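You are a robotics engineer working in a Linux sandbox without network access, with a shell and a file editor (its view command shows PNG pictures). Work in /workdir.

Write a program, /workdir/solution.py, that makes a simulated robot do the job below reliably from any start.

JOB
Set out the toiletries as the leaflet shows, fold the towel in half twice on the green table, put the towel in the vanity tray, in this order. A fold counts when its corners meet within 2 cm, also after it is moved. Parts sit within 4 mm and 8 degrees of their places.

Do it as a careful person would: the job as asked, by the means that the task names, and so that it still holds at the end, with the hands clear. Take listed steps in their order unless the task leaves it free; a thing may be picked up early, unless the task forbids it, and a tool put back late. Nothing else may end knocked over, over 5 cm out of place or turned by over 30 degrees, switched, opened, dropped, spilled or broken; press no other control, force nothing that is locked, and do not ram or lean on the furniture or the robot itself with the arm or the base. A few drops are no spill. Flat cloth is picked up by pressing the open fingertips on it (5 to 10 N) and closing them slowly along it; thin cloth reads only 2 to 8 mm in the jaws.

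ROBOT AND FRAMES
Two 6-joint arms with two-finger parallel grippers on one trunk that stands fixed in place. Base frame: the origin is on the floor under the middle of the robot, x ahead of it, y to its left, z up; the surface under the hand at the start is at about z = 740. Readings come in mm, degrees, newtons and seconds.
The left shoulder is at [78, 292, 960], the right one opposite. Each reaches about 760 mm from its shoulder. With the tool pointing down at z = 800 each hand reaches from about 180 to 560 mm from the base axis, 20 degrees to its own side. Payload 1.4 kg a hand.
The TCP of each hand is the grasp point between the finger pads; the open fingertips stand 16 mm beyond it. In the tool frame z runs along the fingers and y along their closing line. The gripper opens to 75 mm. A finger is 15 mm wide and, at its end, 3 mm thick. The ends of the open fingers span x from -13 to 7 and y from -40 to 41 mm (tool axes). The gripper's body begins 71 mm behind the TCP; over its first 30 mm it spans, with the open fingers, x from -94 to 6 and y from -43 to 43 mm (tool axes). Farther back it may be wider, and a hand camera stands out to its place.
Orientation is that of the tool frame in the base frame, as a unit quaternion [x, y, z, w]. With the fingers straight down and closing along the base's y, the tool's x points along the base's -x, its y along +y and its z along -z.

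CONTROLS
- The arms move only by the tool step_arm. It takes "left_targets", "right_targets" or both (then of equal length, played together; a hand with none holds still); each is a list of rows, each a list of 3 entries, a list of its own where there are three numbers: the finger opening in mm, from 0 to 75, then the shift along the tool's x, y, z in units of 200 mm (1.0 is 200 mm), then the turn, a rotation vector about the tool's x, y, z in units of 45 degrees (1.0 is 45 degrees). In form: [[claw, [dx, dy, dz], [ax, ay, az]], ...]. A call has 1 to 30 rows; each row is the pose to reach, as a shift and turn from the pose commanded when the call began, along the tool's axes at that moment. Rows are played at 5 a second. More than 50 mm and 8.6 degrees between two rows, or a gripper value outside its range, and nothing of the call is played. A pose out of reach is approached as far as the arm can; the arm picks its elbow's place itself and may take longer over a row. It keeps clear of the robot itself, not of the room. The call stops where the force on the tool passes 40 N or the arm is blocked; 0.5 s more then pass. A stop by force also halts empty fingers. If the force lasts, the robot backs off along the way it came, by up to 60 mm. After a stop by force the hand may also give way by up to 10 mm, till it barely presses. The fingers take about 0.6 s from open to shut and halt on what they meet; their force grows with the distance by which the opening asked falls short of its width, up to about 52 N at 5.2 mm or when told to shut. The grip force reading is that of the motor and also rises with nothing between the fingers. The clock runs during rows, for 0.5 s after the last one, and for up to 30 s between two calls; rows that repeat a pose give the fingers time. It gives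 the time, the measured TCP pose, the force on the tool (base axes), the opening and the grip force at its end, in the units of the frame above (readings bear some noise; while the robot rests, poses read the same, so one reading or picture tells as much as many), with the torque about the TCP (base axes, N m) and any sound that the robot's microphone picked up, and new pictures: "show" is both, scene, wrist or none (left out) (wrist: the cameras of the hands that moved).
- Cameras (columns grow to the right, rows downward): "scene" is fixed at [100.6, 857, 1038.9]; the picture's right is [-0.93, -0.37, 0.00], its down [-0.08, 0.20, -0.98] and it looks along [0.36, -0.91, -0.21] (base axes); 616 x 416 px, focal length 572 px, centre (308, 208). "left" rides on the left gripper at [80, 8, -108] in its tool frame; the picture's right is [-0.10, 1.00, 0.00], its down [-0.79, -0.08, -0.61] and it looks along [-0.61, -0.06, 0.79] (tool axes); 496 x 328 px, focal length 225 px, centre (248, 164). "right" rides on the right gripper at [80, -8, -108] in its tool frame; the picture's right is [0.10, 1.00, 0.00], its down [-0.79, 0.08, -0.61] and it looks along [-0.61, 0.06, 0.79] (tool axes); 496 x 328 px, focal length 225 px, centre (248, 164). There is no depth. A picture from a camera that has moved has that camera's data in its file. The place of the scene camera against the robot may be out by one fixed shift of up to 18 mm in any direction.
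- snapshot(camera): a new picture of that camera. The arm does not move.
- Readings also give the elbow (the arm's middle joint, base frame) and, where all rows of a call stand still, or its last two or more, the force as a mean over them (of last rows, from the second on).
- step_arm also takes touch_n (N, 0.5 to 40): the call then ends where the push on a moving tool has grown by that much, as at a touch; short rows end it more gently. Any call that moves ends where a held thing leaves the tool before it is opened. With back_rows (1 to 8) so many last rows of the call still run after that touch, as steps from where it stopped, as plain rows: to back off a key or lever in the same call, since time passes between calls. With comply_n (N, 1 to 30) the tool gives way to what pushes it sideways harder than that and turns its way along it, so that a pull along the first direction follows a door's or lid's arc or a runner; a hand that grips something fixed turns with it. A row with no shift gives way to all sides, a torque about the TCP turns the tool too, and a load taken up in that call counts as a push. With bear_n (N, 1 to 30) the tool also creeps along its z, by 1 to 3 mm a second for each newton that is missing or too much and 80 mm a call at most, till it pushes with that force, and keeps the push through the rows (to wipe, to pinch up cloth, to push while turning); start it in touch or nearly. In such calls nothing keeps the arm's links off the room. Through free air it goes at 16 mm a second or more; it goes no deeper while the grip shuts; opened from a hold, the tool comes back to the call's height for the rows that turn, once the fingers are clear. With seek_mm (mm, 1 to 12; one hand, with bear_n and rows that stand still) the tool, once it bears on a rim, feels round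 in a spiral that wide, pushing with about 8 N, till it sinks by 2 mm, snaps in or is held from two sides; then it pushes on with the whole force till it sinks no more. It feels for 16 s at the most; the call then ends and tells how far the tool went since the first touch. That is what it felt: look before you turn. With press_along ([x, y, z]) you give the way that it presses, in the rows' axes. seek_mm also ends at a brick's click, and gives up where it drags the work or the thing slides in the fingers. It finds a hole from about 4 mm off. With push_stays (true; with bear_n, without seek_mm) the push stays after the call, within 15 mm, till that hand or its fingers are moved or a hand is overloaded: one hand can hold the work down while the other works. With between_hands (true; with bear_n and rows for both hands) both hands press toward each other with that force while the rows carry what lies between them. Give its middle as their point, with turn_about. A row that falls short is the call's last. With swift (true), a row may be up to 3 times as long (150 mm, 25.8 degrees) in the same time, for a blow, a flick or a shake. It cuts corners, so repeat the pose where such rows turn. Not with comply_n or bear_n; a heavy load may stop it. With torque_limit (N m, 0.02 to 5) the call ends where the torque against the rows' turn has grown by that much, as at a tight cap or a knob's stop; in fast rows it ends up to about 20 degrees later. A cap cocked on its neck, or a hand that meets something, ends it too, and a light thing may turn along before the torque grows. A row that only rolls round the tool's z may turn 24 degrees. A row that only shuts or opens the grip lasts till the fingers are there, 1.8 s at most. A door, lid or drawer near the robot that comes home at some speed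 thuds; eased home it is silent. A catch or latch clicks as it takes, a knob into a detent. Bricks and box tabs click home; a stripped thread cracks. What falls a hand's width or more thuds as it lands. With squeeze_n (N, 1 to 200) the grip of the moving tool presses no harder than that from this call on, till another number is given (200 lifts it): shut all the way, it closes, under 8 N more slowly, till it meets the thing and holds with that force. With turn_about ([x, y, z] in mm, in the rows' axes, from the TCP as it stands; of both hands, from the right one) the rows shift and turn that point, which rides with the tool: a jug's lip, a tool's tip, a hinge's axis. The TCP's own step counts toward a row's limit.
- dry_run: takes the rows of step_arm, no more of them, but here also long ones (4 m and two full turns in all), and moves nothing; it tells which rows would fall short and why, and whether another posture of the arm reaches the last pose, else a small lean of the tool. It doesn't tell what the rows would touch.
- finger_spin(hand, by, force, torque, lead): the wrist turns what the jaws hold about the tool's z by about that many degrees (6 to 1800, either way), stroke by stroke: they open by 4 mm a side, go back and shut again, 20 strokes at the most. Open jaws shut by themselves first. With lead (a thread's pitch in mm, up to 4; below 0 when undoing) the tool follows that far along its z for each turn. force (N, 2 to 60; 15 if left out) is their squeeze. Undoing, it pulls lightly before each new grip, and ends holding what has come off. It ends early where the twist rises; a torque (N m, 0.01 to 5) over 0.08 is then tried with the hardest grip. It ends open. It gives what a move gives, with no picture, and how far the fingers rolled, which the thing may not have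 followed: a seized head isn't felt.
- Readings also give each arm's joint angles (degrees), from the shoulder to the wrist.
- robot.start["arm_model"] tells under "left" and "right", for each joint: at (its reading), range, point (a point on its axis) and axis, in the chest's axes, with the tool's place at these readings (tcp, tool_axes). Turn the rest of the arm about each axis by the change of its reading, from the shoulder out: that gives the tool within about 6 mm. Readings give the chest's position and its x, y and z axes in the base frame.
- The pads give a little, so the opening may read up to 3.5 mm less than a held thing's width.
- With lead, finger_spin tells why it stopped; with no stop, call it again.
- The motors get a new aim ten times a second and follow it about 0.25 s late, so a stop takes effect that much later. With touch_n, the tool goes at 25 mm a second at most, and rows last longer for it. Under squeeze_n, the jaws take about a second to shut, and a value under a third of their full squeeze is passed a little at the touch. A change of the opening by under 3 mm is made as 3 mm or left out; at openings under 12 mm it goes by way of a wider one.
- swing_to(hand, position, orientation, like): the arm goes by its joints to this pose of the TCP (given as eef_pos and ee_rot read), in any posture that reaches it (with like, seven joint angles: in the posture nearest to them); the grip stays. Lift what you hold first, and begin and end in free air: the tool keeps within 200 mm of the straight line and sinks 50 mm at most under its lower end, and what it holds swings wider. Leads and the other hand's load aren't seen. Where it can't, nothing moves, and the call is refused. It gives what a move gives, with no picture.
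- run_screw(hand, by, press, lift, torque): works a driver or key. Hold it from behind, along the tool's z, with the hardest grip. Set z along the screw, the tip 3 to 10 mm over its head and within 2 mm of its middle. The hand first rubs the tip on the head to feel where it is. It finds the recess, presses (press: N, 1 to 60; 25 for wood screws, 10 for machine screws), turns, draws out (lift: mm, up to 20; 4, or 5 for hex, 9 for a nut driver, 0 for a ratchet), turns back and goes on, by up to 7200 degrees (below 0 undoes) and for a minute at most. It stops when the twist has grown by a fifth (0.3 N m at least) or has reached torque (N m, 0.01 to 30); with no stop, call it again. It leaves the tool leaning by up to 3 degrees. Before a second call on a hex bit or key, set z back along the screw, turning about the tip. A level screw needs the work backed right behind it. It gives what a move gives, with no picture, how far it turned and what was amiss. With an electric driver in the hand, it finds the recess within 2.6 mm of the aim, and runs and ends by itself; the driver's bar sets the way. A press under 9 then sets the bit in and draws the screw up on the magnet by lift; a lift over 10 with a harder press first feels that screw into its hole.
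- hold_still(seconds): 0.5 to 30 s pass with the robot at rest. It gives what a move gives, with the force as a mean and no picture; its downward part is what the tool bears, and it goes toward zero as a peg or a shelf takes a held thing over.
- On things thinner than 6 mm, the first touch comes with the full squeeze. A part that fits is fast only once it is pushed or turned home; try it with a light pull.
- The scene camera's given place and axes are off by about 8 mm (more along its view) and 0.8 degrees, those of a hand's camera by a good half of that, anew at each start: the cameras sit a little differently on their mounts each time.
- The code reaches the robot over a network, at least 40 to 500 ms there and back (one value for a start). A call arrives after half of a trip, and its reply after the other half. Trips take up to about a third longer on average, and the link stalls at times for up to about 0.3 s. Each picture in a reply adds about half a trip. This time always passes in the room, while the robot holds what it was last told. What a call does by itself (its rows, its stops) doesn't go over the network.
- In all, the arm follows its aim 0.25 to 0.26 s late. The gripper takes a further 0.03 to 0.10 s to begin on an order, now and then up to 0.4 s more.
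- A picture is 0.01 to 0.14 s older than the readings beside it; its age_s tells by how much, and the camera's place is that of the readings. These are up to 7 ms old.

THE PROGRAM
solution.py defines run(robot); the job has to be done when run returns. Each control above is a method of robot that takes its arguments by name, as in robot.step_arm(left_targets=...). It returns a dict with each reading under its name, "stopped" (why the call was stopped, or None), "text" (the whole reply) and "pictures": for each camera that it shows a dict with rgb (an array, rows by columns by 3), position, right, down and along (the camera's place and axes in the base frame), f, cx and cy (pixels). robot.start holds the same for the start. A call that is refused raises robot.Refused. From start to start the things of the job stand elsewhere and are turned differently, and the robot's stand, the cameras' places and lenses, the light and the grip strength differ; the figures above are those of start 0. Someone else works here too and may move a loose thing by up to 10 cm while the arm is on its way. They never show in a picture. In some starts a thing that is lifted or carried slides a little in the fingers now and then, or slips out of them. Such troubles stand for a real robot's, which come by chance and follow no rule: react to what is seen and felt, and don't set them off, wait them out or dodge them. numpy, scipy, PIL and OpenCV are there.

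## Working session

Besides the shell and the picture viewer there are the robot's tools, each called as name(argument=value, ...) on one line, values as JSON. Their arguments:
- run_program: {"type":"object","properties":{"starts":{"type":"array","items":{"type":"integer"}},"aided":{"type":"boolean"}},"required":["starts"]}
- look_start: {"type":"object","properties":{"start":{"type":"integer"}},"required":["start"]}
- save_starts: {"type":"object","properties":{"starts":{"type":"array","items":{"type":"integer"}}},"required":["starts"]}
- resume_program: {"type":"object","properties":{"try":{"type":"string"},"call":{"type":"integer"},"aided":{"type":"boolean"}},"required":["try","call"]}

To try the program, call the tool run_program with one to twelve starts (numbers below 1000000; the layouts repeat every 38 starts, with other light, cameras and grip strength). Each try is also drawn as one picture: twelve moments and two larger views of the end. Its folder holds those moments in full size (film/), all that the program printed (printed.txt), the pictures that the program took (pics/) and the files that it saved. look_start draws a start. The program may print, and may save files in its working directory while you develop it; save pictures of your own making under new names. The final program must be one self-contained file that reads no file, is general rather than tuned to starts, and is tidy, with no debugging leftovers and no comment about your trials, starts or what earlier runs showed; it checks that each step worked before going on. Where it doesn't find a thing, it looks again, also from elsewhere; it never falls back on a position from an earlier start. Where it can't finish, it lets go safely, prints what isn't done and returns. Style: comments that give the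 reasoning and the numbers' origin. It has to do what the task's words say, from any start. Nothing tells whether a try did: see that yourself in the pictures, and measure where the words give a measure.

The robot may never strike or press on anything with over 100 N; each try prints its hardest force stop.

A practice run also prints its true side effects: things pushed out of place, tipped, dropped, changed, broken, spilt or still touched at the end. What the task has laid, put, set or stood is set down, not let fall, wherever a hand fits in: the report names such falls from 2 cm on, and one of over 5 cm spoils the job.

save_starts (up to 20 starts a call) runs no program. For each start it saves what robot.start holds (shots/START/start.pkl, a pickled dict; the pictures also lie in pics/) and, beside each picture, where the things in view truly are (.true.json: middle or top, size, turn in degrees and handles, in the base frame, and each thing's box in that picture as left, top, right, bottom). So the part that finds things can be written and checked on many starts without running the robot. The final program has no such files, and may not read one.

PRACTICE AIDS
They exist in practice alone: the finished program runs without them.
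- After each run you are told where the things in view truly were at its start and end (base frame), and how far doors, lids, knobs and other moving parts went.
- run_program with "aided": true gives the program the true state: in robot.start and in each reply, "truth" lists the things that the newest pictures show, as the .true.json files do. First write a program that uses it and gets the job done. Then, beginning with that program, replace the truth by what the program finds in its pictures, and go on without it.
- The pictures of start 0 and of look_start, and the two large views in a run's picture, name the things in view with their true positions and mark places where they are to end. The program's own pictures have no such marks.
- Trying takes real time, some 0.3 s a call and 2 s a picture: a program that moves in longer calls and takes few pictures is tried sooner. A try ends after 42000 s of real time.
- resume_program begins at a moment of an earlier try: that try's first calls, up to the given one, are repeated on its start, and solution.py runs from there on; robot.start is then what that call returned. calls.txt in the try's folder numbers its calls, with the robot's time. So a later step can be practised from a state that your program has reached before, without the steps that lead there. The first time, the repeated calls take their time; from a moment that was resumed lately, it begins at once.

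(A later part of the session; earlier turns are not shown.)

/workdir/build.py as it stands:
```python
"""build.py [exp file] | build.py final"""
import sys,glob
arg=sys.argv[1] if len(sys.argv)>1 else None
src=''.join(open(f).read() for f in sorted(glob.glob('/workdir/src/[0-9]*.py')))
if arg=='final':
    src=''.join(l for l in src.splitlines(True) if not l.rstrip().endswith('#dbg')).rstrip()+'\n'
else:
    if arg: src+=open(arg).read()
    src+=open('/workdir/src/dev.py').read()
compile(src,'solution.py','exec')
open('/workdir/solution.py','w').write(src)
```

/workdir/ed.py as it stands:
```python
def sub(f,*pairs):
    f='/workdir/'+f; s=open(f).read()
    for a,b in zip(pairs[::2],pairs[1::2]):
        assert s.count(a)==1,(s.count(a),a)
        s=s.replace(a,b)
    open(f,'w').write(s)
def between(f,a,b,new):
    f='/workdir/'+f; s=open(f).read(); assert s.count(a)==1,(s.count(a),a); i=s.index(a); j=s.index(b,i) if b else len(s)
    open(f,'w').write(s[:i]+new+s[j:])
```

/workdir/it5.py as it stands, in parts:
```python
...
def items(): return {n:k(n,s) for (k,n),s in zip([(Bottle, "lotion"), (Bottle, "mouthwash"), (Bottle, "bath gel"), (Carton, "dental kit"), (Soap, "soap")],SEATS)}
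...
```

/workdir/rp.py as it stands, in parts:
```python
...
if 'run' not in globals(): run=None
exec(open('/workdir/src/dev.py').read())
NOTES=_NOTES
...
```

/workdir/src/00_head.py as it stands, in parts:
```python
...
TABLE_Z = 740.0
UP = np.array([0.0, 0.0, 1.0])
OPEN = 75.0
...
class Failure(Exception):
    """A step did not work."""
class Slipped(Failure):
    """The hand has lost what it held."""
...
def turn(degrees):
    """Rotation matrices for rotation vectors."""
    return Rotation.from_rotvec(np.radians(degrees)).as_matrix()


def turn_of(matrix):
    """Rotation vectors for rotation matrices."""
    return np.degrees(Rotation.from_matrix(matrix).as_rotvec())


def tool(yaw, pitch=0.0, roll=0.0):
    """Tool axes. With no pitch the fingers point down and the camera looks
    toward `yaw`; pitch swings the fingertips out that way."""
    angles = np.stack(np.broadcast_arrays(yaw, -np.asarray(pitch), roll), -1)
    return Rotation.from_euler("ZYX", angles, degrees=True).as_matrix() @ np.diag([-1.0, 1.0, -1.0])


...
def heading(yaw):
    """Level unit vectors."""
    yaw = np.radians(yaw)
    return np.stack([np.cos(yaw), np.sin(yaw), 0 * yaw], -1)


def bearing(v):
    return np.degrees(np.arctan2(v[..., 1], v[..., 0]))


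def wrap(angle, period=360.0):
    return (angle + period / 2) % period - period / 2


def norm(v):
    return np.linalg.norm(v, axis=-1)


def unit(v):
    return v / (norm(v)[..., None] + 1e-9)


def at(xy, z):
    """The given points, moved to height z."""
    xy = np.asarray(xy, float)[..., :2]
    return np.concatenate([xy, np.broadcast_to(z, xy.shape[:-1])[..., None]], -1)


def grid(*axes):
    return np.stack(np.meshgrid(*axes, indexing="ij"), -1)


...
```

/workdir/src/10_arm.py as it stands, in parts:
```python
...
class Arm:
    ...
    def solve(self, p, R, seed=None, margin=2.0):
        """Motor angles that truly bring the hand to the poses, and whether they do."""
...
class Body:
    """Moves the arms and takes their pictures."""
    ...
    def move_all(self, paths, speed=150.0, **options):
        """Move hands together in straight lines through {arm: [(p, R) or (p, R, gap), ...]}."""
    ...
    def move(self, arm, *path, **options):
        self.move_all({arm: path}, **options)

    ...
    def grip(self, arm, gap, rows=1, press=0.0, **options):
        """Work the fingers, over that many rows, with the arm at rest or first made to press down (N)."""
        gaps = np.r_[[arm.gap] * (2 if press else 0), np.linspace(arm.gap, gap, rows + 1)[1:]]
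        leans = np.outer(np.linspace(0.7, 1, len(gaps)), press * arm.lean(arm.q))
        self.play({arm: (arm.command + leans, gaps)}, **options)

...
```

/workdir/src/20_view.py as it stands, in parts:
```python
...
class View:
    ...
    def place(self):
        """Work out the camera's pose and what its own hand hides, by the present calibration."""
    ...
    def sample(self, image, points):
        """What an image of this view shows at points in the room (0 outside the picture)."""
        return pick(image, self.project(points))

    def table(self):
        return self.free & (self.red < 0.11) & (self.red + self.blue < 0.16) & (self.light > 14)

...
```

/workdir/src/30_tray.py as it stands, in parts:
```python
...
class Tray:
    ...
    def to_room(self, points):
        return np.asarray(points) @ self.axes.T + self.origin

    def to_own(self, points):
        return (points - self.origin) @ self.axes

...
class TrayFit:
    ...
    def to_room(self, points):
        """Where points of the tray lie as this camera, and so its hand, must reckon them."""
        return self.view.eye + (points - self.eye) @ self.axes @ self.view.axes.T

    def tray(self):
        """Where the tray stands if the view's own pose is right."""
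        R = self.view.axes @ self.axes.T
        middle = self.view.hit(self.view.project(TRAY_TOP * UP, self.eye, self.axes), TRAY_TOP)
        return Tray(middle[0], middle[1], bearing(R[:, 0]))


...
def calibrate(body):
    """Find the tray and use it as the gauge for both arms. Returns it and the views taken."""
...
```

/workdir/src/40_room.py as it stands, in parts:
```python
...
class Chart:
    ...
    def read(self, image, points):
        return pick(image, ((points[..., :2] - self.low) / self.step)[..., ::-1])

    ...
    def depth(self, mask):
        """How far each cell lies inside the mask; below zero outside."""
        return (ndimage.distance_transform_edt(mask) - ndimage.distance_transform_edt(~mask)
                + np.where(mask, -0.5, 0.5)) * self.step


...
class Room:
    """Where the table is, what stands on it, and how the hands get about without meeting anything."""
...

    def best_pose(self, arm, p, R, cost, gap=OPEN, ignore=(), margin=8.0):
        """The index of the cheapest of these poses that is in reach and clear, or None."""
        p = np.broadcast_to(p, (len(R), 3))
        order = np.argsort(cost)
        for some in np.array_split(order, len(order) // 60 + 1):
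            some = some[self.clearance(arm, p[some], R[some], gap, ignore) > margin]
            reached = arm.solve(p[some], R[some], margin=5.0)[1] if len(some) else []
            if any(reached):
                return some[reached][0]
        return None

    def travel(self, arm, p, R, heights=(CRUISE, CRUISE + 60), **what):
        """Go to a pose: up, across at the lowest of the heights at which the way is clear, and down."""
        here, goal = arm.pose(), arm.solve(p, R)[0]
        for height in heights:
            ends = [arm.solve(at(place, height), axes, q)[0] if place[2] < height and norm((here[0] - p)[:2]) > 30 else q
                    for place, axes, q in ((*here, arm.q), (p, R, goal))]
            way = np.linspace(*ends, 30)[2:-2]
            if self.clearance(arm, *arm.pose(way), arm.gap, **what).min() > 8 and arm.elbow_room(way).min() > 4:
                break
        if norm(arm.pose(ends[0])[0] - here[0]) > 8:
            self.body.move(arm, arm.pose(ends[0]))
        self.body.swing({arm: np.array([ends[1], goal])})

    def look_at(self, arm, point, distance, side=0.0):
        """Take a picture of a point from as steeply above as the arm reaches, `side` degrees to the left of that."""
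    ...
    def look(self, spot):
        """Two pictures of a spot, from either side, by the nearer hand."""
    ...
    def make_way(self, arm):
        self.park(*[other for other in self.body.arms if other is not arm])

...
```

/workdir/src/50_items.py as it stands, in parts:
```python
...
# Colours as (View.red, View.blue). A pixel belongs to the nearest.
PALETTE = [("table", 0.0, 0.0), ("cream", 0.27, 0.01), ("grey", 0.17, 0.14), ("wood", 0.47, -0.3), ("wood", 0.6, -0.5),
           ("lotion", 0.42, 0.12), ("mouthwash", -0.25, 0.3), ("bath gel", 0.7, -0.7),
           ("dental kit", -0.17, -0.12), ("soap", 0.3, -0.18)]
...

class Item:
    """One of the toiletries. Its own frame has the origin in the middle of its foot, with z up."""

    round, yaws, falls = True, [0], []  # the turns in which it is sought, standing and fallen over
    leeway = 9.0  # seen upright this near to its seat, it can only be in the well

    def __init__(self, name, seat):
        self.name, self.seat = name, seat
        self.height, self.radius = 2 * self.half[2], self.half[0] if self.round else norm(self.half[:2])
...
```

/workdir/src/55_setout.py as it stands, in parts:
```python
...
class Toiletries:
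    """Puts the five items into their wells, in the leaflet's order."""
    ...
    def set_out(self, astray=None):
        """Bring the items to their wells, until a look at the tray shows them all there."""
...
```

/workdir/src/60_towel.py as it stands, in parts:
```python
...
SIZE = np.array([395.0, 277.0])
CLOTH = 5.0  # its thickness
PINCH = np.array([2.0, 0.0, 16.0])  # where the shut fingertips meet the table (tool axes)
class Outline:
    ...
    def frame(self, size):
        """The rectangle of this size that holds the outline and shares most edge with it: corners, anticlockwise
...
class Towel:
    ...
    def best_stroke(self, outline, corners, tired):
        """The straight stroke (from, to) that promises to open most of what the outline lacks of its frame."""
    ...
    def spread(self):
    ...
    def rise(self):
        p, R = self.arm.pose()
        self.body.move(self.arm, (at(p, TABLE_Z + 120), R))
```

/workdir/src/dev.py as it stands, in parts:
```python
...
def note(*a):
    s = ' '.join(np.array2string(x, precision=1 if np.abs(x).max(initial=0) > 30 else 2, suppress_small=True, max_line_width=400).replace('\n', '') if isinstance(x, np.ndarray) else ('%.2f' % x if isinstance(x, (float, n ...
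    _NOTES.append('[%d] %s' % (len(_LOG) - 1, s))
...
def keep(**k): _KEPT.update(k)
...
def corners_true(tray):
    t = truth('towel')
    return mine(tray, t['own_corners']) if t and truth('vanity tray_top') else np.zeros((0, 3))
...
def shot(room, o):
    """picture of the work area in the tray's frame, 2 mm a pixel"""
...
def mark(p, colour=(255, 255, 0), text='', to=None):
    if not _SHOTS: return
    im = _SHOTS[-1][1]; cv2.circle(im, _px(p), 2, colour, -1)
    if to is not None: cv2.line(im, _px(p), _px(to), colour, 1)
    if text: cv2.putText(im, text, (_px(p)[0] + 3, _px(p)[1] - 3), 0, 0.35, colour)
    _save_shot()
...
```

View /workdir/v/a.png

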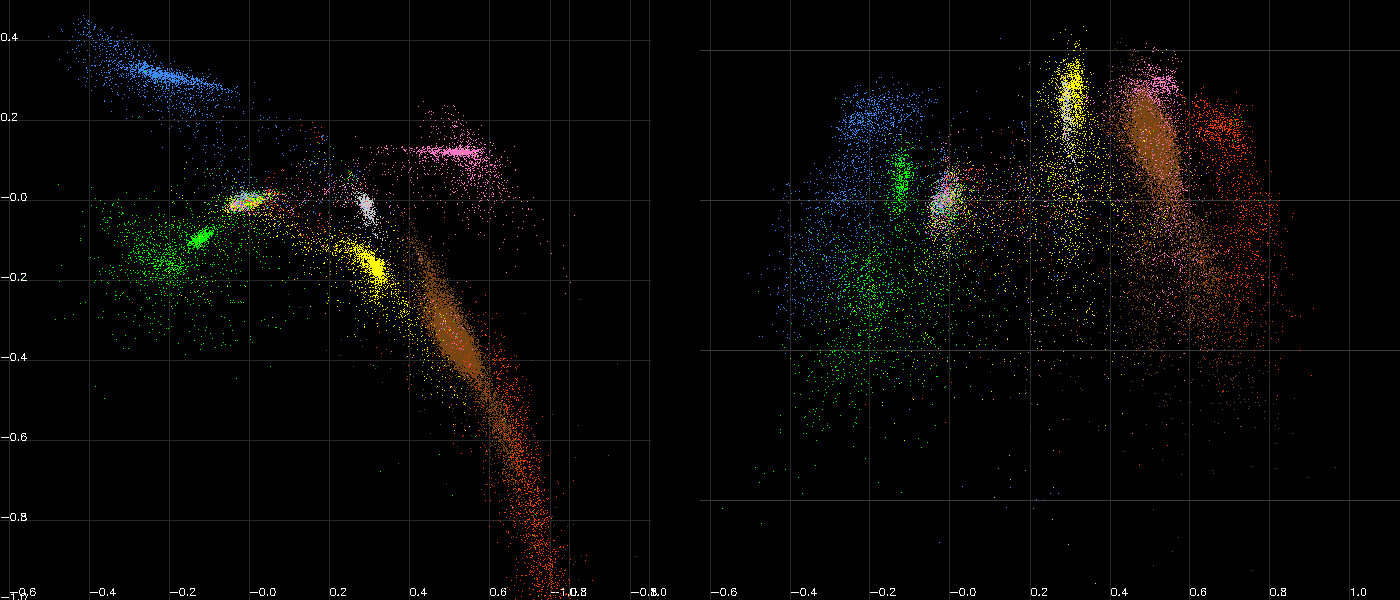

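```bash
cd /workdir && python3 - <<'E'
from ed import *
between('src/50_items.py','PALETTE =','class Item','''PALETTE = [("table", 0.0, 0.0), ("towel", 0.28, 0.0), ("grey", 0.17, 0.14), ("wood", 0.47, -0.28),
           ("lotion", 0.46, 0.12), ("lotion", 0.6, -0.05), ("mouthwash", -0.25, 0.3), ("bath gel", 0.65, -0.42),
           ("dental kit", -0.17, -0.12), ("soap", 0.3, -0.18)]
SURE = 0.3  # the least score of a true match


def colour_mask(view, name):
    distances = [np.hypot(view.red - red, view.blue - blue) for _, red, blue in PALETTE]
    mask = view.free & np.array([entry[0] == name for entry in PALETTE])[np.argmin(distances, 0)]
    if name == "bath gel":  # wood is as orange as this cap only where it is much darker
        mask &= view.red + 0.1 * np.log(0.01 + view.light / np.median(np.r_[80, view.light[view.table()]])) > 0.635
    return mask


''')
sub('src/40_room.py','''        for height in heights:
            ends = [arm.solve(at(place, height), axes, q)[0] if place[2] < height and norm((here[0] - p)[:2]) > 30 else q
''','''        far = norm((here[0] - p)[:2]) > 30 or norm(turn_of(here[1].T @ R)) > 20
        for height in heights:
            ends = [arm.solve(at(place, height), axes, q)[0] if far and place[2] < height else q
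''')
E
cat src/60_towel.py; ls exp; cat exp/e8.py 2>/dev/null | head -80
```

```text
# ---------------------------------------------------------------- the towel

SIZE = np.array([395.0, 277.0])
CLOTH = 5.0  # its thickness
PINCH = np.array([2.0, 0.0, 16.0])  # where the shut fingertips meet the table (tool axes)


class Outline:
    """The towel as seen from above: what no picture shows to be bare table."""

    def __init__(self, room, views, around):
        self.views, self.chart = views, Chart(around[:2] - 420, around[:2] + 420, 2.0)
        cells = at(self.chart.cells, TABLE_Z + CLOTH)
        seen = sum(view.sample(view.free, cells) > 0.9 for view in views)
        bare = sum(view.sample(view.table(), cells) > 0.5 for view in views)
        rest = (bare <= 0.3 * seen) & (room.chart.read(room.bare, cells) > 3)
        self.mask = largest(ndimage.binary_opening(rest & (seen > 0), np.ones((13, 13))))
        self.mask = ndimage.binary_dilation(self.mask, iterations=30,
                                            mask=ndimage.binary_opening(rest & (seen > 0), iterations=1))
        self.mask = ndimage.binary_fill_holes(self.mask)
        self.unseen = cells[ndimage.binary_dilation(self.mask, iterations=2) & rest & (seen < 2)]
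        self.points = cells[self.mask]
        self.middle = self.points.mean(0)
        self.cover = len(self.points) * self.chart.step ** 2 / SIZE.prod()
        ring = max(cv2.findContours(self.mask.astype(np.uint8), cv2.RETR_EXTERNAL, cv2.CHAIN_APPROX_NONE)[0], key=len)
        ring = ndimage.gaussian_filter1d(cells[ring[:, 0, 1], ring[:, 0, 0]], 1.2, axis=0, mode="wrap")
        way = np.r_[0, np.cumsum(norm(np.diff(ring, axis=0)))]
        # The rim runs anticlockwise in steps of 4 mm.
        self.rim = rim = between(ring, np.interp(np.arange(0, way[-1], 4), way, np.arange(len(way))))
        self.normals = np.cross(unit(np.roll(rim, -2, 0) - np.roll(rim, 2, 0)), UP)
        self.bends = wrap(bearing(np.roll(rim, -9, 0) - np.roll(rim, -2, 0))
                          - bearing(np.roll(rim, 2, 0) - np.roll(rim, 9, 0)))

    def frame(self, size):
        """The rectangle of this size that holds the outline and shares most edge with it: corners, anticlockwise
        and starting with a long side."""
        shifts, best = np.arange(-120, 121, 2.0), []
        for yaw in np.arange(0, 180, 1.5):
            axes = turn(yaw * UP)[:, :2]
            own = ((self.rim - self.middle) @ axes)[..., None] - shifts
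            out = np.abs(own) - size[:, None] / 2
            facing = np.sign(own) * (self.normals @ axes)[..., None] > 0.96
            score = (facing / (1 + (out / 6) ** 2) - np.clip(out - 6, 0, 20) / 10).sum(0) - 0.1 * np.abs(shifts)
            best.append((score.max(1).sum(), yaw, *shifts[score.argmax(1)]))
        _, yaw, *shift = max(best)
        return self.middle + (shift + size / 2 * [[-1, -1], [1, -1], [1, 1], [-1, 1]]) @ turn(yaw * UP)[:, :2].T


class Towel:
    def __init__(self, room):
        self.room, self.body, self.arm = room, room.body, room.body.left
        hidden = (room.bare > 10) & (room.seen > 1) & (room.green <= 0.2 * room.seen)
        self.middle = at(room.chart.cells.reshape(-1, 2)[room.chart.depth(hidden).argmax()], TABLE_Z)

    def survey(self):
        if self.arm.gap:
            self.body.grip(self.arm, 0)
        views = list(filter(None, (self.room.look_at(self.arm, self.middle, 430, side) for side in (-14, 14))))
        for _ in range(3):
            outline = Outline(self.room, views, self.middle)
            if len(outline.unseen) < 30:
                break
            spot = outline.unseen[norm(outline.unseen - outline.middle).argmax()]
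            views += filter(None, [self.room.look_at(self.arm, (spot + outline.middle) / 2, 430)])
        self.middle = outline.middle
        shot(self.room, outline)  #dbg
        return outline

    def misplacement(self, corners):
        """How badly rectangles lie: off the bare table, or where the arm works poorly."""
        middle = corners.mean(-2, keepdims=True)
        marks = np.concatenate([corners, (corners + np.roll(corners, 1, -2)) / 2], -2)
        bare, radius = self.room.chart.read(self.room.bare, marks), norm((marks - self.arm.base)[..., :2])
        cost = (np.maximum(30 - bare, 0) ** 2 / 80 + np.maximum(radius - 560, 0) ** 2 / 1200
                + np.maximum(260 - radius, 0) ** 2 / 300).sum(-1)
        askew = wrap(bearing(corners[..., 1, :] - corners[..., 0, :]) - bearing(middle[..., 0, :] - self.arm.base) - 90, 180)
        return cost + askew ** 2 / 150

    def best_stroke(self, outline, corners, tired):
        """The straight stroke (from, to) that promises to open most of what the outline lacks of its frame."""
        ways, middle = heading(np.arange(0, 360, 15.0)), outline.middle
        lack = np.maximum((corners @ ways.T).max(0) - (outline.rim @ ways.T).max(0) - 6, 0)
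        ends = (outline.rim @ ways.T).argmax(0)
        sharp = ndimage.maximum_filter1d(outline.bends, 5, mode="wrap")[ends] > 75
        inner = outline.points[outline.chart.depth(outline.mask)[outline.mask] > 20]
        inner = inner[self.within_reach(inner)]
        ahead, aside = (inner - middle) @ ways.T, (inner - middle) @ np.cross(ways, UP).T
        which = np.tile(np.repeat(np.arange(len(ways)), 5), 2)
        start = inner[np.repeat(np.r_[ahead.argmax(0), (ahead - np.abs(aside)).argmax(0)], 5)]
        way = heading(bearing(start - middle) + np.tile([-50, -25, 0, 25, 50], 2 * len(ways)))
        pushed = np.maximum((outline.rim @ way.T).max(0) - (start * way).sum(1) - 50, 0)
        centre, turned, unrolled = np.tile(middle, (len(start), 1)), np.zeros(len(start)), 0.0
        best = (-np.inf, None, None)
        for length in np.arange(20, 341, 20.0):
            # A sheet dragged at one point turns as a body would whose radius of gyration is 130 mm.
            lever = start + (length - 10) * way - centre
            spin = np.cross(lever, 20 * way) / (130 ** 2 + norm(lever)[:, None] ** 2)
            shift = 20 * way - np.cross(spin, lever)
            centre, turned = centre + shift, turned + np.degrees(spin[:, 2])
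            # What is tucked under at the trailing side sticks to the table and unrolls at half the speed.
            outward = heading(bearing(ways) + turned[:, None])
            moves = shift[:, None] + np.cross(spin[:, None], 180 * outward)
            back = -(moves * outward).sum(2)
            unrolled = unrolled + back / 2 * (back > 0.8 * norm(moves))
            gain = np.minimum(lack, np.maximum(unrolled - 15, 0)).sum(1) / 4
            gain += np.minimum(lack[which], length / 2) * np.where(sharp[which], 1.0, 0.2) * (pushed < 20)
            gain *= np.prod([1 - 0.7 * np.maximum(way @ old, 0) ** 8 for old in tired] or [1], 0)
            after = centre[:, None] + (corners - middle) @ turn(turned[:, None] * UP).transpose(0, 2, 1)
            worth = gain - 0.5 * self.misplacement(after) - 0.2 * pushed - 0.02 * length
            worth[~self.within_reach(start + length * way)] = -np.inf
            i = worth.argmax()
            if worth[i] > best[0]:
                best = worth[i], start[i], start[i] + length * way[i]
                why = gain[i], self.misplacement(corners), self.misplacement(after)[i], pushed[i], turned[i]  #dbg
        note("stroke", np.array(why), "lack", lack.max())  #dbg
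        return best[0] + 0.5 * self.misplacement(corners), best[1], best[2]

    def within_reach(self, points):
        radius = norm((points - self.arm.base)[..., :2])
        return (radius > 210) & (radius < 630) & (self.room.chart.read(self.room.bare, points) > 30)

    def spread(self):
        tired, before = [], 0.0
        for _ in range(14):
            outline = self.survey()
            corners = outline.frame(SIZE)
            for a, b in zip(corners, np.roll(corners, 1, 0)): mark(a, (255, 255, 255), to=b)  #dbg
            flat = norm(corners[:, None] - outline.rim).min(1).max() < 16 and outline.cover > 0.93
            tired = tired[-3:] if outline.cover < before + 0.03 else []
            worth, start, end = self.best_stroke(outline, corners, tired)
            if flat and worth < 4:
                return outline, corners
            mark(start, (0, 255, 255), "%.0f" % worth, to=end)  #dbg
            self.stroke(start, end)
            tired, before = tired + [unit(end - start)], outline.cover
            self.middle = corners.mean(0) + 0.7 * (end - start)
        raise Failure("the towel could not be spread out")

    def stroke(self, start, end):
        self.slide(np.linspace(start, end, 3), press=2.0, gap=26.0)

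    def hand_at(self, point, yaw, gap, freedom=45):
        """The pose that puts the fingertips at a point, as upright and as near to a yaw as the arm reaches."""
        off, pitch = grid(np.arange(-freedom, freedom + 1, 7.5), np.arange(0, 76, 4)).reshape(-1, 2).T
        R = tool(yaw + off, pitch)
        p = point - R @ PINCH
        best = self.room.best_pose(self.arm, p, R, 0.5 * pitch + np.abs(off), gap, margin=6.0)
        if best is None:
            raise Failure("a part of the towel is out of reach")
        return p[best], R[best]

    def pinch(self, point, closing, gap=55.0, press=5.0):
        """Press the open fingertips on the cloth and shut them slowly along the bearing `closing`."""
        arm, outward = self.arm, bearing(point - self.arm.base)
        p, R = self.hand_at(at(point, TABLE_Z + 3), outward + wrap(closing + 90 - outward, 180), gap, 90)
        self.room.travel(arm, p + 90 * UP, R)
        self.body.move(arm, (p + 60 * UP, R, gap), (p, R), speed=90)
        try:
            self.body.grip(arm, 0, rows=12, press=press)
        except Slipped:
            pass
        note("pinch", point, "tips", arm.pose()[0] + arm.pose()[1] @ PINCH, "closing", closing, bearing(R[:, 1]), "pitch", np.degrees(np.arccos(-R[2, 2])), "gap", arm.opening, arm.force)  #dbg
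        return arm.opening > 1

    def slide(self, points, swivel=0.0, press=3.0, gap=OPEN, closing=None):
        """Lay the open fingertips on the cloth at the first point and take it along through the others."""
        arm = self.arm
        outward = bearing((points[0] + points[-1]) / 2 - arm.base) - swivel / 2
        yaw = outward if closing is None else outward + wrap(closing + 90 - outward, 180)
        poses = [self.hand_at(at(point, TABLE_Z + 3), yaw + part, gap)
                 for point, part in zip(points, np.linspace(0, swivel, len(points)))]
        p, R = poses[0]
        self.room.travel(arm, p + 90 * UP, R)
        self.body.move(arm, (p + 60 * UP, R, gap), (p, R), speed=90)
        self.body.move(arm, *poses[1:], speed=90, press=press)
        note("slid", points[-1], "tips", arm.pose()[0] + arm.pose()[1] @ PINCH, arm.force, bearing(arm.pose()[1][:, 1]) - bearing(R[:, 1]))  #dbg
        self.rise()

    def carry(self, points, swivel=0.0, speed=120.0):
        """Lead the fingertips through points, turning by `swivel` on the way."""
        yaws = bearing(self.arm.pose()[1][:, 1]) - 90 + np.linspace(0, swivel, len(points) + 1)[1:]
        self.body.move(self.arm, *[self.hand_at(point, yaw, 0, 90) for point, yaw in zip(points, yaws)], speed=speed)

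    def let_go(self, gap=40.0):
        self.body.grip(self.arm, gap, rows=3)
        self.rise()

    def rise(self):
        p, R = self.arm.pose()
        self.body.move(self.arm, (at(p, TABLE_Z + 120), R))


e1.py
e10.py
e11.py
e12.py
e2.py
e3.py
e4.py
e5.py
e6.py
e7.py
e8.py
e9.py
def run(robot):
    room = prepare(robot); T = Towel(room); tray = room.tray
    lane = tray.to_room(at(grid([-15.], np.arange(260, 850, 10.))[0], 745.))
    lane = lane[norm((lane - T.arm.base)[:, :2]) < 610]
    mid = lane[len(lane) // 2]
    def drag(g, e):
        mark(g, to=e)
        if T.pinch(g, bearing(e - g)):
            try: T.carry([at(g, 775), at(e, 775), at(e, 750)])
            except Slipped: pass
        T.let_go(); T.middle = e - 170 * unit(e - g)
    def slide(g, e, a, press):
        mark(g, (0, 255, 255), '%d %.0fN' % (a, press), to=e)
        T.slide(np.linspace(g, e, 5), a, press); T.middle = T.middle + e - g
    o = T.survey(); d = heading(tray.yaw + 90)
    note(o.bends.sum(), o.bends.max())
    drag(o.rim[(unit(o.rim - o.middle) @ d).argmax()] - 15 * d, lane[-1])
    o = T.survey()
    g = o.rim[(np.minimum(o.bends, 100) - 40 * unit(o.rim - o.middle) @ d).argmax()]
    drag(g + 15 * unit(o.middle - g), lane[0])
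    o = T.survey(); slide(o.middle, mid, 0, 3)
    o = T.survey(); slide(o.middle, o.middle, 80, 3)
    o = T.survey(); slide(o.middle, mid + 120 * d, 0, 1.5)
    o = T.survey(); slide(o.middle, mid - 80 * d, 0, 3)
    o = T.survey(); slide(o.middle, mid, -80, 5)
    T.survey()
```

```bash
cd /workdir && cp src/60_towel.py exp/towel_old.txt && python3 - <<'E'
from ed import *
f='src/60_towel.py'
between(f,'class Towel:','    def best_stroke','''def sharpen_corner(view, corner, inward, z=TABLE_Z + CLOTH / 2):
    """Where a square corner of cloth on the bare table lies, from a guess of it and of its diagonal's bearing."""
    cloth = cv2.GaussianBlur(view.free * (1 - 2 * view.table().astype(np.float32)), (0, 0), 1.0)
    leg = grid(np.arange(8, 60, 6), [-5, -3, -1, 1, 3, 5]).reshape(-1, 2)
    probes, signs = at(np.r_[leg, leg[:, ::-1]], 0.0), np.tile(np.sign(leg[:, 1]), 2)
    for step, count in ((2.5, 20), (0.6, 5)):
        places = at(corner[:2] + grid(*[step * np.arange(-count, count + 1)] * 2).reshape(-1, 2), z)
        yaws = inward + step * np.arange(-6, 7, 2)
        scores = view.sample(cloth, places[:, None, None] + probes @ turn(np.outer(45 - yaws, UP))) @ signs
        i, j = np.unravel_index(scores.argmax(), scores.shape)
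        corner, inward = places[i], yaws[j]
    note("  corner", view.arm.name, corner, inward, scores.max() / len(signs))  #dbg
    return corner if scores.max() > 0.5 * len(signs) else None


class Hold:
    """One or both hands on an edge of the towel. They are led by a point on the line through their fingertips and
    by the bearing `inward`, across that line, in which the cloth lay from it at first."""

    def __init__(self, room, places, *stations):
        """`places` tells how far to the left of the point each arm grips. Of the two ways in which a hand can be
        turned, it takes the one that suits all stations (point, inward)."""
        self.room, self.body, self.places = room, room.body, places
        self.pitches = {arm: None for arm in places}
        self.turns = {arm: min((90, -90), key=lambda side: max(
            abs(wrap(inward + side - bearing(point + left * heading(inward + 90) - arm.base))) for point, inward in stations))
            for arm, left in places.items()}

    def pose(self, arm, point, inward, tilt=0.0, gap=0.0):
        """The arm's pose. A tilt toward `inward` only bends the cloth, while any other turn twists it."""
        first = self.pitches[arm] is None
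        off, pitch, lean = grid([-16, -8, 0, 8, 16], np.arange(-20, 56, 5),
                                [0] if first else np.arange(-56, 57, 8)).reshape(-1, 3).T
        R = turn(np.outer(-tilt - lean, heading(inward + 90))) @ tool(inward + self.turns[arm] + off, pitch)
        p = point + self.places[arm] * heading(inward + 90) - R @ PINCH
        cost = 2 * np.abs(off) + 0.6 * np.abs(lean) + (0.7 * np.abs(pitch) if first else 1.5 * np.abs(pitch - self.pitches[arm]))
        best = self.room.best_pose(arm, p, R, cost, gap, ["arms"], margin=5.0, elbow=45 if point[2] < TABLE_Z + 70 else 0)
        if best is None:
            raise Failure("a part of the towel is out of reach")
        self.pitch = pitch[best]
        self.info = (off[best], pitch[best], lean[best])  #dbg
        return p[best], R[best]

    def hover(self, point, inward):
        """Open the hands over the edge, with the inner fingers over the line, and look."""
        for arm in self.places:
            p, R = self.pose(arm, at(point - JAWS / 2 * heading(inward), TABLE_Z), inward, gap=JAWS)
            self.room.travel(arm, p + 75 * UP, R)
            self.body.grip(arm, JAWS, squeeze_n=200)
        return [self.body.look(arm) for arm in self.places]

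    def pinch(self, point, inward, press=5.0, drag=0.0):
        """The inner finger holds the cloth down while the outer one sweeps the edge up against it."""
        body, way = self.body, heading(inward)
        poses = {}
        for arm in self.places:
            poses[arm] = self.pose(arm, at(point, TABLE_Z + 2), inward, gap=JAWS)
            self.pitches[arm] = self.pitch
        body.move_all({arm: [(p - JAWS / 2 * way + z * UP, R) for z in (35, 0)] for arm, (p, R) in poses.items()}, speed=70)
        for arm in poses: note("  down", arm.name, (arm.pose()[0] - poses[arm][0] + JAWS / 2 * way) @ turn(inward * UP), "pitch", self.pitches[arm], "J3", arm.q[2], arm.force)  #dbg
        try:
            body.move_all({arm: [(p - (JAWS / 2 - 3) * way, R, JAWS), (p + drag * way, R, 0)] for arm, (p, R) in poses.items()},
                          speed=12, press=press)
        except Slipped:  # the cloth gives way between the pads as it rises
            for arm in poses:
                body.grip(arm, 0, rows=3, press=press)
        for arm in poses: note("  pinch", arm.name, (arm.pose()[0] - poses[arm][0]) @ turn(inward * UP), "gap", arm.opening, arm.force)  #dbg
        self.check()

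    def check(self):
        if min(arm.opening for arm in self.places) < 1:
            raise Slipped("the towel is not in the fingers")

    def lead(self, stations, speed=100.0):
        """Go through (point, inward) or (point, inward, tilt)."""
        self.body.move_all({arm: [self.pose(arm, *station) for station in stations] for arm in self.places}, speed)
        for arm in self.places: note("  led", arm.name, (arm.pose()[0] - self.pose(arm, *stations[-1])[0]) @ turn(stations[-1][1] * UP), np.array(self.info), "gap", arm.opening)  #dbg
        self.check()

    def let_go(self, outward):
        """Open toward the side on which the edge is to fall, and rise."""
        poses = {arm: arm.pose() for arm in self.places}
        self.body.move_all({arm: [(p + 4 * UP + 12 * heading(outward), R, 24), (p + 22 * UP + 25 * heading(outward), R, JAWS)]
                            for arm, (p, R) in poses.items()}, speed=25)
        self.body.move_all({arm: [(p + 85 * UP + 25 * heading(outward), R)] for arm, (p, R) in poses.items()})


class Towel:
    def __init__(self, room):
        self.room, self.body, self.arm = room, room.body, room.body.left
        hidden = (room.bare > 10) & (room.seen > 1) & (room.green <= 0.2 * room.seen)
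        self.middle = at(room.chart.cells.reshape(-1, 2)[room.chart.depth(hidden).argmax()], TABLE_Z)
        x, y, yaw = grid(np.arange(-220, -40, 10), np.arange(340, 640, 10), np.arange(-50, 31, 5)).reshape(-1, 3).T
        places, yaw = room.tray.to_room(at(np.c_[x, y], TABLE_Z)), yaw + room.tray.yaw
        strip = at(np.array([[0, 1], [0, -1], [1, -1], [1, 1]]) * SIZE[::-1] / 2, 0.0)
        corners = places[:, None] + strip @ turn(np.outer(-yaw, UP))
        cost = (2 * self.off_table(corners, 45) + strain(self.body.left, corners, 280, 450).sum(1)
                + strain(self.body.right, corners[:, 1:3], 280, np.array([440, 520])).sum(1))
        self.site = places[cost.argmin()], yaw[cost.argmin()]  # the middle of the folded towel's open edge, and its inward
        note("site", self.site[0], self.site[1], room.tray.to_own(self.site[0]), cost.min())  #dbg

    def survey(self, distance=430):
        self.room.make_way(self.arm)
        if self.arm.gap:
            self.body.grip(self.arm, 0)
        views = list(filter(None, (self.room.look_at(self.arm, self.middle, distance, side) for side in (-14, 14))))
        for _ in range(3):
            outline = Outline(self.room, views, self.middle)
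            if len(outline.unseen) < 30:
                break
            spot = outline.unseen[norm(outline.unseen - outline.middle).argmax()]
            views += filter(None, [self.room.look_at(self.arm, (spot + outline.middle) / 2, distance)])
        self.middle = outline.middle
        shot(self.room, outline)  #dbg
        return outline

    def off_table(self, corners, margin):
        marks = np.concatenate([corners, (corners + np.roll(corners, 1, -2)) / 2], -2)
        return (np.maximum(margin - self.room.chart.read(self.room.bare, marks), 0) ** 2 / 80).sum(-1)

    def awkwardness(self, corners):
        """For the two long sides of rectangles: how hard it is for both hands to take them by their ends."""
        left, right = corners[..., ::2, :], corners[..., 1::2, :]
        askew = wrap(bearing(left - right) - 90 - self.site[1])
        return strain(self.body.left, left, 250, 470) + strain(self.body.right, right, 250, 530) + askew ** 2 / 200

    def misplacement(self, corners):
        """How badly rectangles lie: off the bare table, or where the arms work poorly."""
        return self.off_table(corners, 30) + 12 * np.sqrt(9 + self.awkwardness(corners).min(-1)) - 36

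''')
sub(f,'''

class Outline:''','''TAB = 32.0  # so much of an edge is taken between the fingers
JAWS = 50.0  # their opening for that
HEM = 22.0  # an edge is held this far from its corners


def strain(arm, points, nearest, farthest):
    """A cost for working outside these distances from the shoulder."""
    radius = norm((points - arm.base)[..., :2])
    return np.maximum(nearest - radius, 0) ** 2 / 100 + np.maximum(radius - farthest, 0) ** 2 / 400


class Outline:''')
between(f,'    def spread(self',None,'''    def spread(self):
        """Stroke the towel until it lies flat with a long side in reach. Returns that side's left and right end."""
        tired, before = [], 0.0
        for _ in range(18):
            outline = self.survey()
            corners = outline.frame(SIZE)
            for a, b in zip(corners, np.roll(corners, 1, 0)): mark(a, (255, 255, 255), to=b)  #dbg
            flat = norm(corners[:, None] - outline.rim).min(1).max() < 16 and outline.cover > 0.93
            tired = tired[-3:] if outline.cover < before + 0.03 and not flat else []
            worth, start, end = self.best_stroke(outline, corners, tired)
            ends = corners.reshape(2, 2, 3)[self.awkwardness(corners).argmin()]
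            if flat and worth < 5 and self.room.chart.read(self.room.bare, ends).min() > 18:
                return ends
            mark(start, (0, 255, 255), "%.0f" % worth, to=end)  #dbg
            self.stroke(start, end)
            tired, before = tired + [unit(end - start)], outline.cover
            self.middle = corners.mean(0) + 0.7 * (end - start)
        raise Failure("the towel could not be spread out")

    def stroke(self, start, end):
        """Lay the fingertips lightly on the cloth and take it along."""
        arm, gap, poses = self.arm, 26.0, []
        off, pitch = grid(np.arange(-45, 46, 7.5), np.arange(0, 76, 4)).reshape(-1, 2).T
        R = tool(bearing((start + end) / 2 - arm.base) + off, pitch)
        for point in at(np.linspace(start, end, 3), TABLE_Z + 3):
            best = self.room.best_pose(arm, point - R @ PINCH, R, 0.5 * pitch + np.abs(off), gap, margin=6.0)
            if best is None:
                raise Failure("a part of the towel is out of reach")
            poses.append((point - R[best] @ PINCH, R[best]))
        p, R = poses[0]
        self.room.travel(arm, p + 90 * UP, R)
        self.body.move(arm, (p + 60 * UP, R, gap), (p, R), speed=90)
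        self.body.move(arm, *poses[1:], speed=90, press=2.0)
        p, R = arm.pose()
        self.body.move(arm, (at(p, TABLE_Z + 120), R))

    def first_fold(self, ends):
        """Hang the towel from both hands by a long side, lay its lower half down away from the robot, and bring
        the upper half back over it."""
        body, (site, ahead) = self.body, self.site

        def line(left, right):
            inward = bearing(left - right) - 90
            return at((left + right) / 2, TABLE_Z) + TAB * heading(inward), inward

        def corners_in(views, ends):
            ends = [sharpen_corner(view, end, line(*ends)[1] + side) for view, end, side in zip(views, ends, (-45, 45))]
            if ends[0] is None or ends[1] is None or abs(norm(ends[0] - ends[1]) - SIZE[0]) > 15:
                raise Failure("the towel's corners are not where they should be")
            return ends

        def over(point, inward, *steps):
            return [(point + forth * heading(inward) + up * UP, inward) for forth, up in steps]

        span, hang, half = SIZE[0] / 2 - HEM, SIZE[1] - TAB, SIZE[1] / 2
        hold = Hold(self.room, {body.left: span, body.right: -span}, line(*ends), self.site)
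        taken = line(*corners_in(hold.hover(*line(*ends)), ends))
        tw(self, "hover")  #dbg
        hold.pinch(*taken)
        tw(self, "pinched", "scene", "left", "right")  #dbg
        hold.lead(over(*taken, (5, 40), (40, 150), (40, hang + 25)))
        tw(self, "hanging", "scene")  #dbg
        sweep = np.linspace(0, 1, 4)[1:]
        hold.lead([(taken[0] + part * (site - 25 * heading(ahead) - taken[0]) + (hang + 25) * UP,
                    taken[1] + part * wrap(ahead - taken[1])) for part in sweep])
        hold.lead(over(site, ahead, (0, hang - 2), (35, hang - 20), (half + 25, hang - half - 10)), speed=70)
        tw(self, "half laid", "scene")  #dbg
        arc = [(half - (half - TAB) * np.sin(a), 8 + 0.85 * (half - TAB) * np.cos(a)) for a in np.radians([0, 25, 50])]
        hold.lead(over(site, ahead, *arc), speed=70)
        lower = site + np.outer([0.5, -0.5], SIZE[0] * heading(ahead + 90))
        goal = line(*corners_in([body.look(arm) for arm in body.arms], lower))
        tw(self, "coming back", "scene")  #dbg
        hold.lead(over(*goal, (8, 35), (0, 10)), speed=40)
        tw(self, "down", "scene", "left", "right")  #dbg
        hold.let_go(goal[1] + 180)
        tw(self, "FOLD1", "scene", "left", "right")  #dbg

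    def second_fold(self, corners):
        """Turn the strip's left end over onto its right end."""
        ends = sorted([corners[1:3].mean(0), corners[::3].mean(0)], key=lambda end: -self.room.tray.to_own(end)[1])
        inward, (start, end) = bearing(ends[1] - ends[0]), at(ends, TABLE_Z)
        way, radius = heading(inward), SIZE[0] / 2 - TAB
        hold = Hold(self.room, {self.arm: 0.0}, (start, inward), (end, inward))
        hold.hover(start + TAB * way, inward)
        hold.pinch(start + TAB * way, inward)
        tw(self, "pinched", "scene", "left")  #dbg
        arc = [((start + end) / 2 - radius * np.cos(a) * way + (5 * a + 0.9 * radius * np.sin(a)) * UP, inward)
               for a in np.radians(np.arange(20, 181, 20))]
        hold.lead(arc[:5], speed=70)
        tw(self, "top", "scene", "left")  #dbg
        hold.lead(arc[5:], speed=70)
        tw(self, "down", "scene", "left")  #dbg
        hold.let_go(inward)
        tw(self, "FOLD2", "scene", "left")  #dbg
        self.middle = end - SIZE[0] / 4 * way


''')
sub('src/40_room.py','''gap=OPEN, ignore=(), margin=8.0):
        """The index of the cheapest of these poses that is in reach and clear, or None."""''','''gap=OPEN, ignore=(), margin=8.0, elbow=0.0):
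        """The index of the cheapest of these poses that is clear and in reach with the elbow bent so far, or None."""''',
'''            reached = arm.solve(p[some], R[some], margin=5.0)[1] if len(some) else []
            if any(reached):
                return some[reached][0]
''','''            if len(some):
                q, reached = arm.solve(p[some], R[some], margin=5.0)
                for index in some[reached & (q[:, 2] > elbow)]:
                    return index
''')
open('src/dev.py','a').write('''
def tw(T, tag, *cams):
    """true corners in the site's frame"""
    for c in cams: T.body.robot.snapshot(camera=c)
    C = corners_true(T.room.tray)
    if not len(C): return
    own = lambda p: (p - T.site[0]) @ turn(T.site[1] * UP)
    tips = [own(a.pose()[0] + a.pose()[1] @ PINCH).round().astype(int).tolist() for a in T.body.arms if a.gap == 0 and a.opening > 0.5]
    D = norm(C[:, None] - C)[np.triu_indices(4, 1)]
    note(tag, str(own(C).round().astype(int).tolist()).replace(' ', ''), 'tips' * bool(tips), str(tips or '').replace(' ', ''), 'D', D[D < 60].round().astype(int).tolist())
''')
s=open('pl0.py').read()
s=s[:s.index('    X=Toil')]+'''    room.things={}; room.green=(room.bare>0)*(own[...,1]<300)*1.; room.seen=2+0*room.green
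    T=Towel(room); site,ahead=T.site; print(S,tray.origin[:2],NOTES[-1])
    H=Hold(room,{body.left:175,body.right:-175},T.site)
    for arm in body.arms:
        out=[]
        for s,h in ((32,2),(-25,270),(35,225),(162,98),(57,65)):
            try: p,R=H.pose(arm,site+s*heading(ahead)+h*UP,ahead); out.append(str(np.array(H.info).astype(int))+'%d'%arm.solve(p,R)[0][2])
            except Failure: out.append('FAIL')
            if h==2: H.pitches[arm]=H.pitch
        print('   ',arm.name,H.turns[arm],*out)
'''
open('pl3.py','w').write(s)
E
time python3 pl3.py 0 1 2 4 12 17 19 34
```

```text
0 [ 520. -125.] [-1] site [320. 265. 740.] 0.00 [-200.  390.  740.] 2.31
    left 90 [0 0 0]114 [0 0 8]93 [0 0 0]84 [0 0 0]67 [0 0 0]104
    right 90 [0 5 0]51 [ 0  5 32]51 [ 0  5 24]44 [ 0  5 24]26 [0 5 8]50
1 [ 620. -125.] [-1] site [410. 265. 740.] 0.00 [-210.  390.  740.] 74.98
    left 90 [0 0 0]89 [0 0 8]75 [0 0 8]69 [0 0 8]33 [0 0 0]77
    right 90 [ 0 20  0]46 [ 0 20 16]37 [ 0 20 16]26 [ 0 20 32]42 [ 0 20  8]45
2 [ 420. -175.] [-1] site [260. 265. 740.] -10.00 [-160.  440.  740.] 0.00
    left 90 [0 0 0]121 [0 0 8]95 [0 0 0]91 [0 0 0]81 [0 0 0]112
    right 90 [0 0 0]66 [ 0 15  0]49 [ 0 10  0]46 [0 0 8]29 [0 0 0]57
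4 [ 570. -225.] [-1] site [370. 225. 740.] 0.00 [-200.  450.  740.] 18.42
    left 90 [0 0 0]107 [0 0 8]90 [0 0 0]76 [0 0 0]48 [0 0 0]96
    right 90 [0 5 0]51 [ 0  5 24]51 [ 0  5 24]51 [ 0  5 32]50 [0 5 8]50
12 [ 470. -275.] [-1] site [290. 235. 740.] -5.00 [-180.  510.  740.] 0.00
    left 90 [0 0 0]122 [0 0 8]98 [0 0 0]92 [0 0 0]78 [0 0 0]112
    right 90 [0 0 0]69 [ 0  5 24]55 [ 0  0 24]54 [ 0  0 16]42 [0 0 0]58
17 [420. -75.] [-1] site [260. 315. 740.] 0.00 [-160.  390.  740.] 3.01
    left 90 [0 0 0]119 [0 0 8]93 [0 0 0]89 [0 0 0]79 [0 0 0]110
    right 90 [ 0 10  0]56 [ 0 15 16]33 [ 0 10 24]40 [ 0 10 24]39 [ 0 10  8]54
19 [597.04 208.96] [-1] site [208.1 385.7 740. ] 25.00 [-150.  400.  740.] 120.50
    left 90 [0 0 0]124 [0 0 8]96 [0 0 0]94 [0 0 0]88 [0 0 0]116
    right 90 [ 0 40  0]45 [ 0 40  8]36 [ 0 40 16]41 [ 0 40 32]27 [ 0 40  8]45
34 [562.04 243.96] [-1] site [159.  392.5 740. ] 35.00 [-180.  390.  740.] 170.49
    left 90 [0 0 0]129 [0 0 8]98 [0 0 0]99 [0 0 0]97 [0 0 0]121
    right 90 [-8 45  0]46 [ 0 45  8]27 [ 0 45 16]28 [ 0 45 40]30 [ 0 45 16]52
real	0m2.064s
user	0m2.171s
sys	0m0.072s
```

```bash
cd /workdir && cat > exp/e13.py <<'E'
def run(robot):
    body = Body(robot); keep(body=body)
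    tray, views = calibrate(body)
    room = Room(body, tray, views); keep(tray=tray, room=room)
    X = Toiletries(room, views)
    X.set_out()
    T = Towel(room)
    ends = T.spread(); note('SPREAD', ends)
    T.first_fold(ends)
    T.middle = T.site[0] + 70 * heading(T.site[1])
    o = T.survey(); C = o.frame(SIZE / [1, 2]); note('STRIP', C, np.array(cv2.minAreaRect(o.rim[:, :2].astype(np.float32))[1]))
    T.second_fold(C)
    o = T.survey(300); note('PACKET', np.array(cv2.minAreaRect(o.rim[:, :2].astype(np.float32))[1])); tw(T, 'END')
E
python3 build.py exp/e13.py
```

```text
(no output)
```

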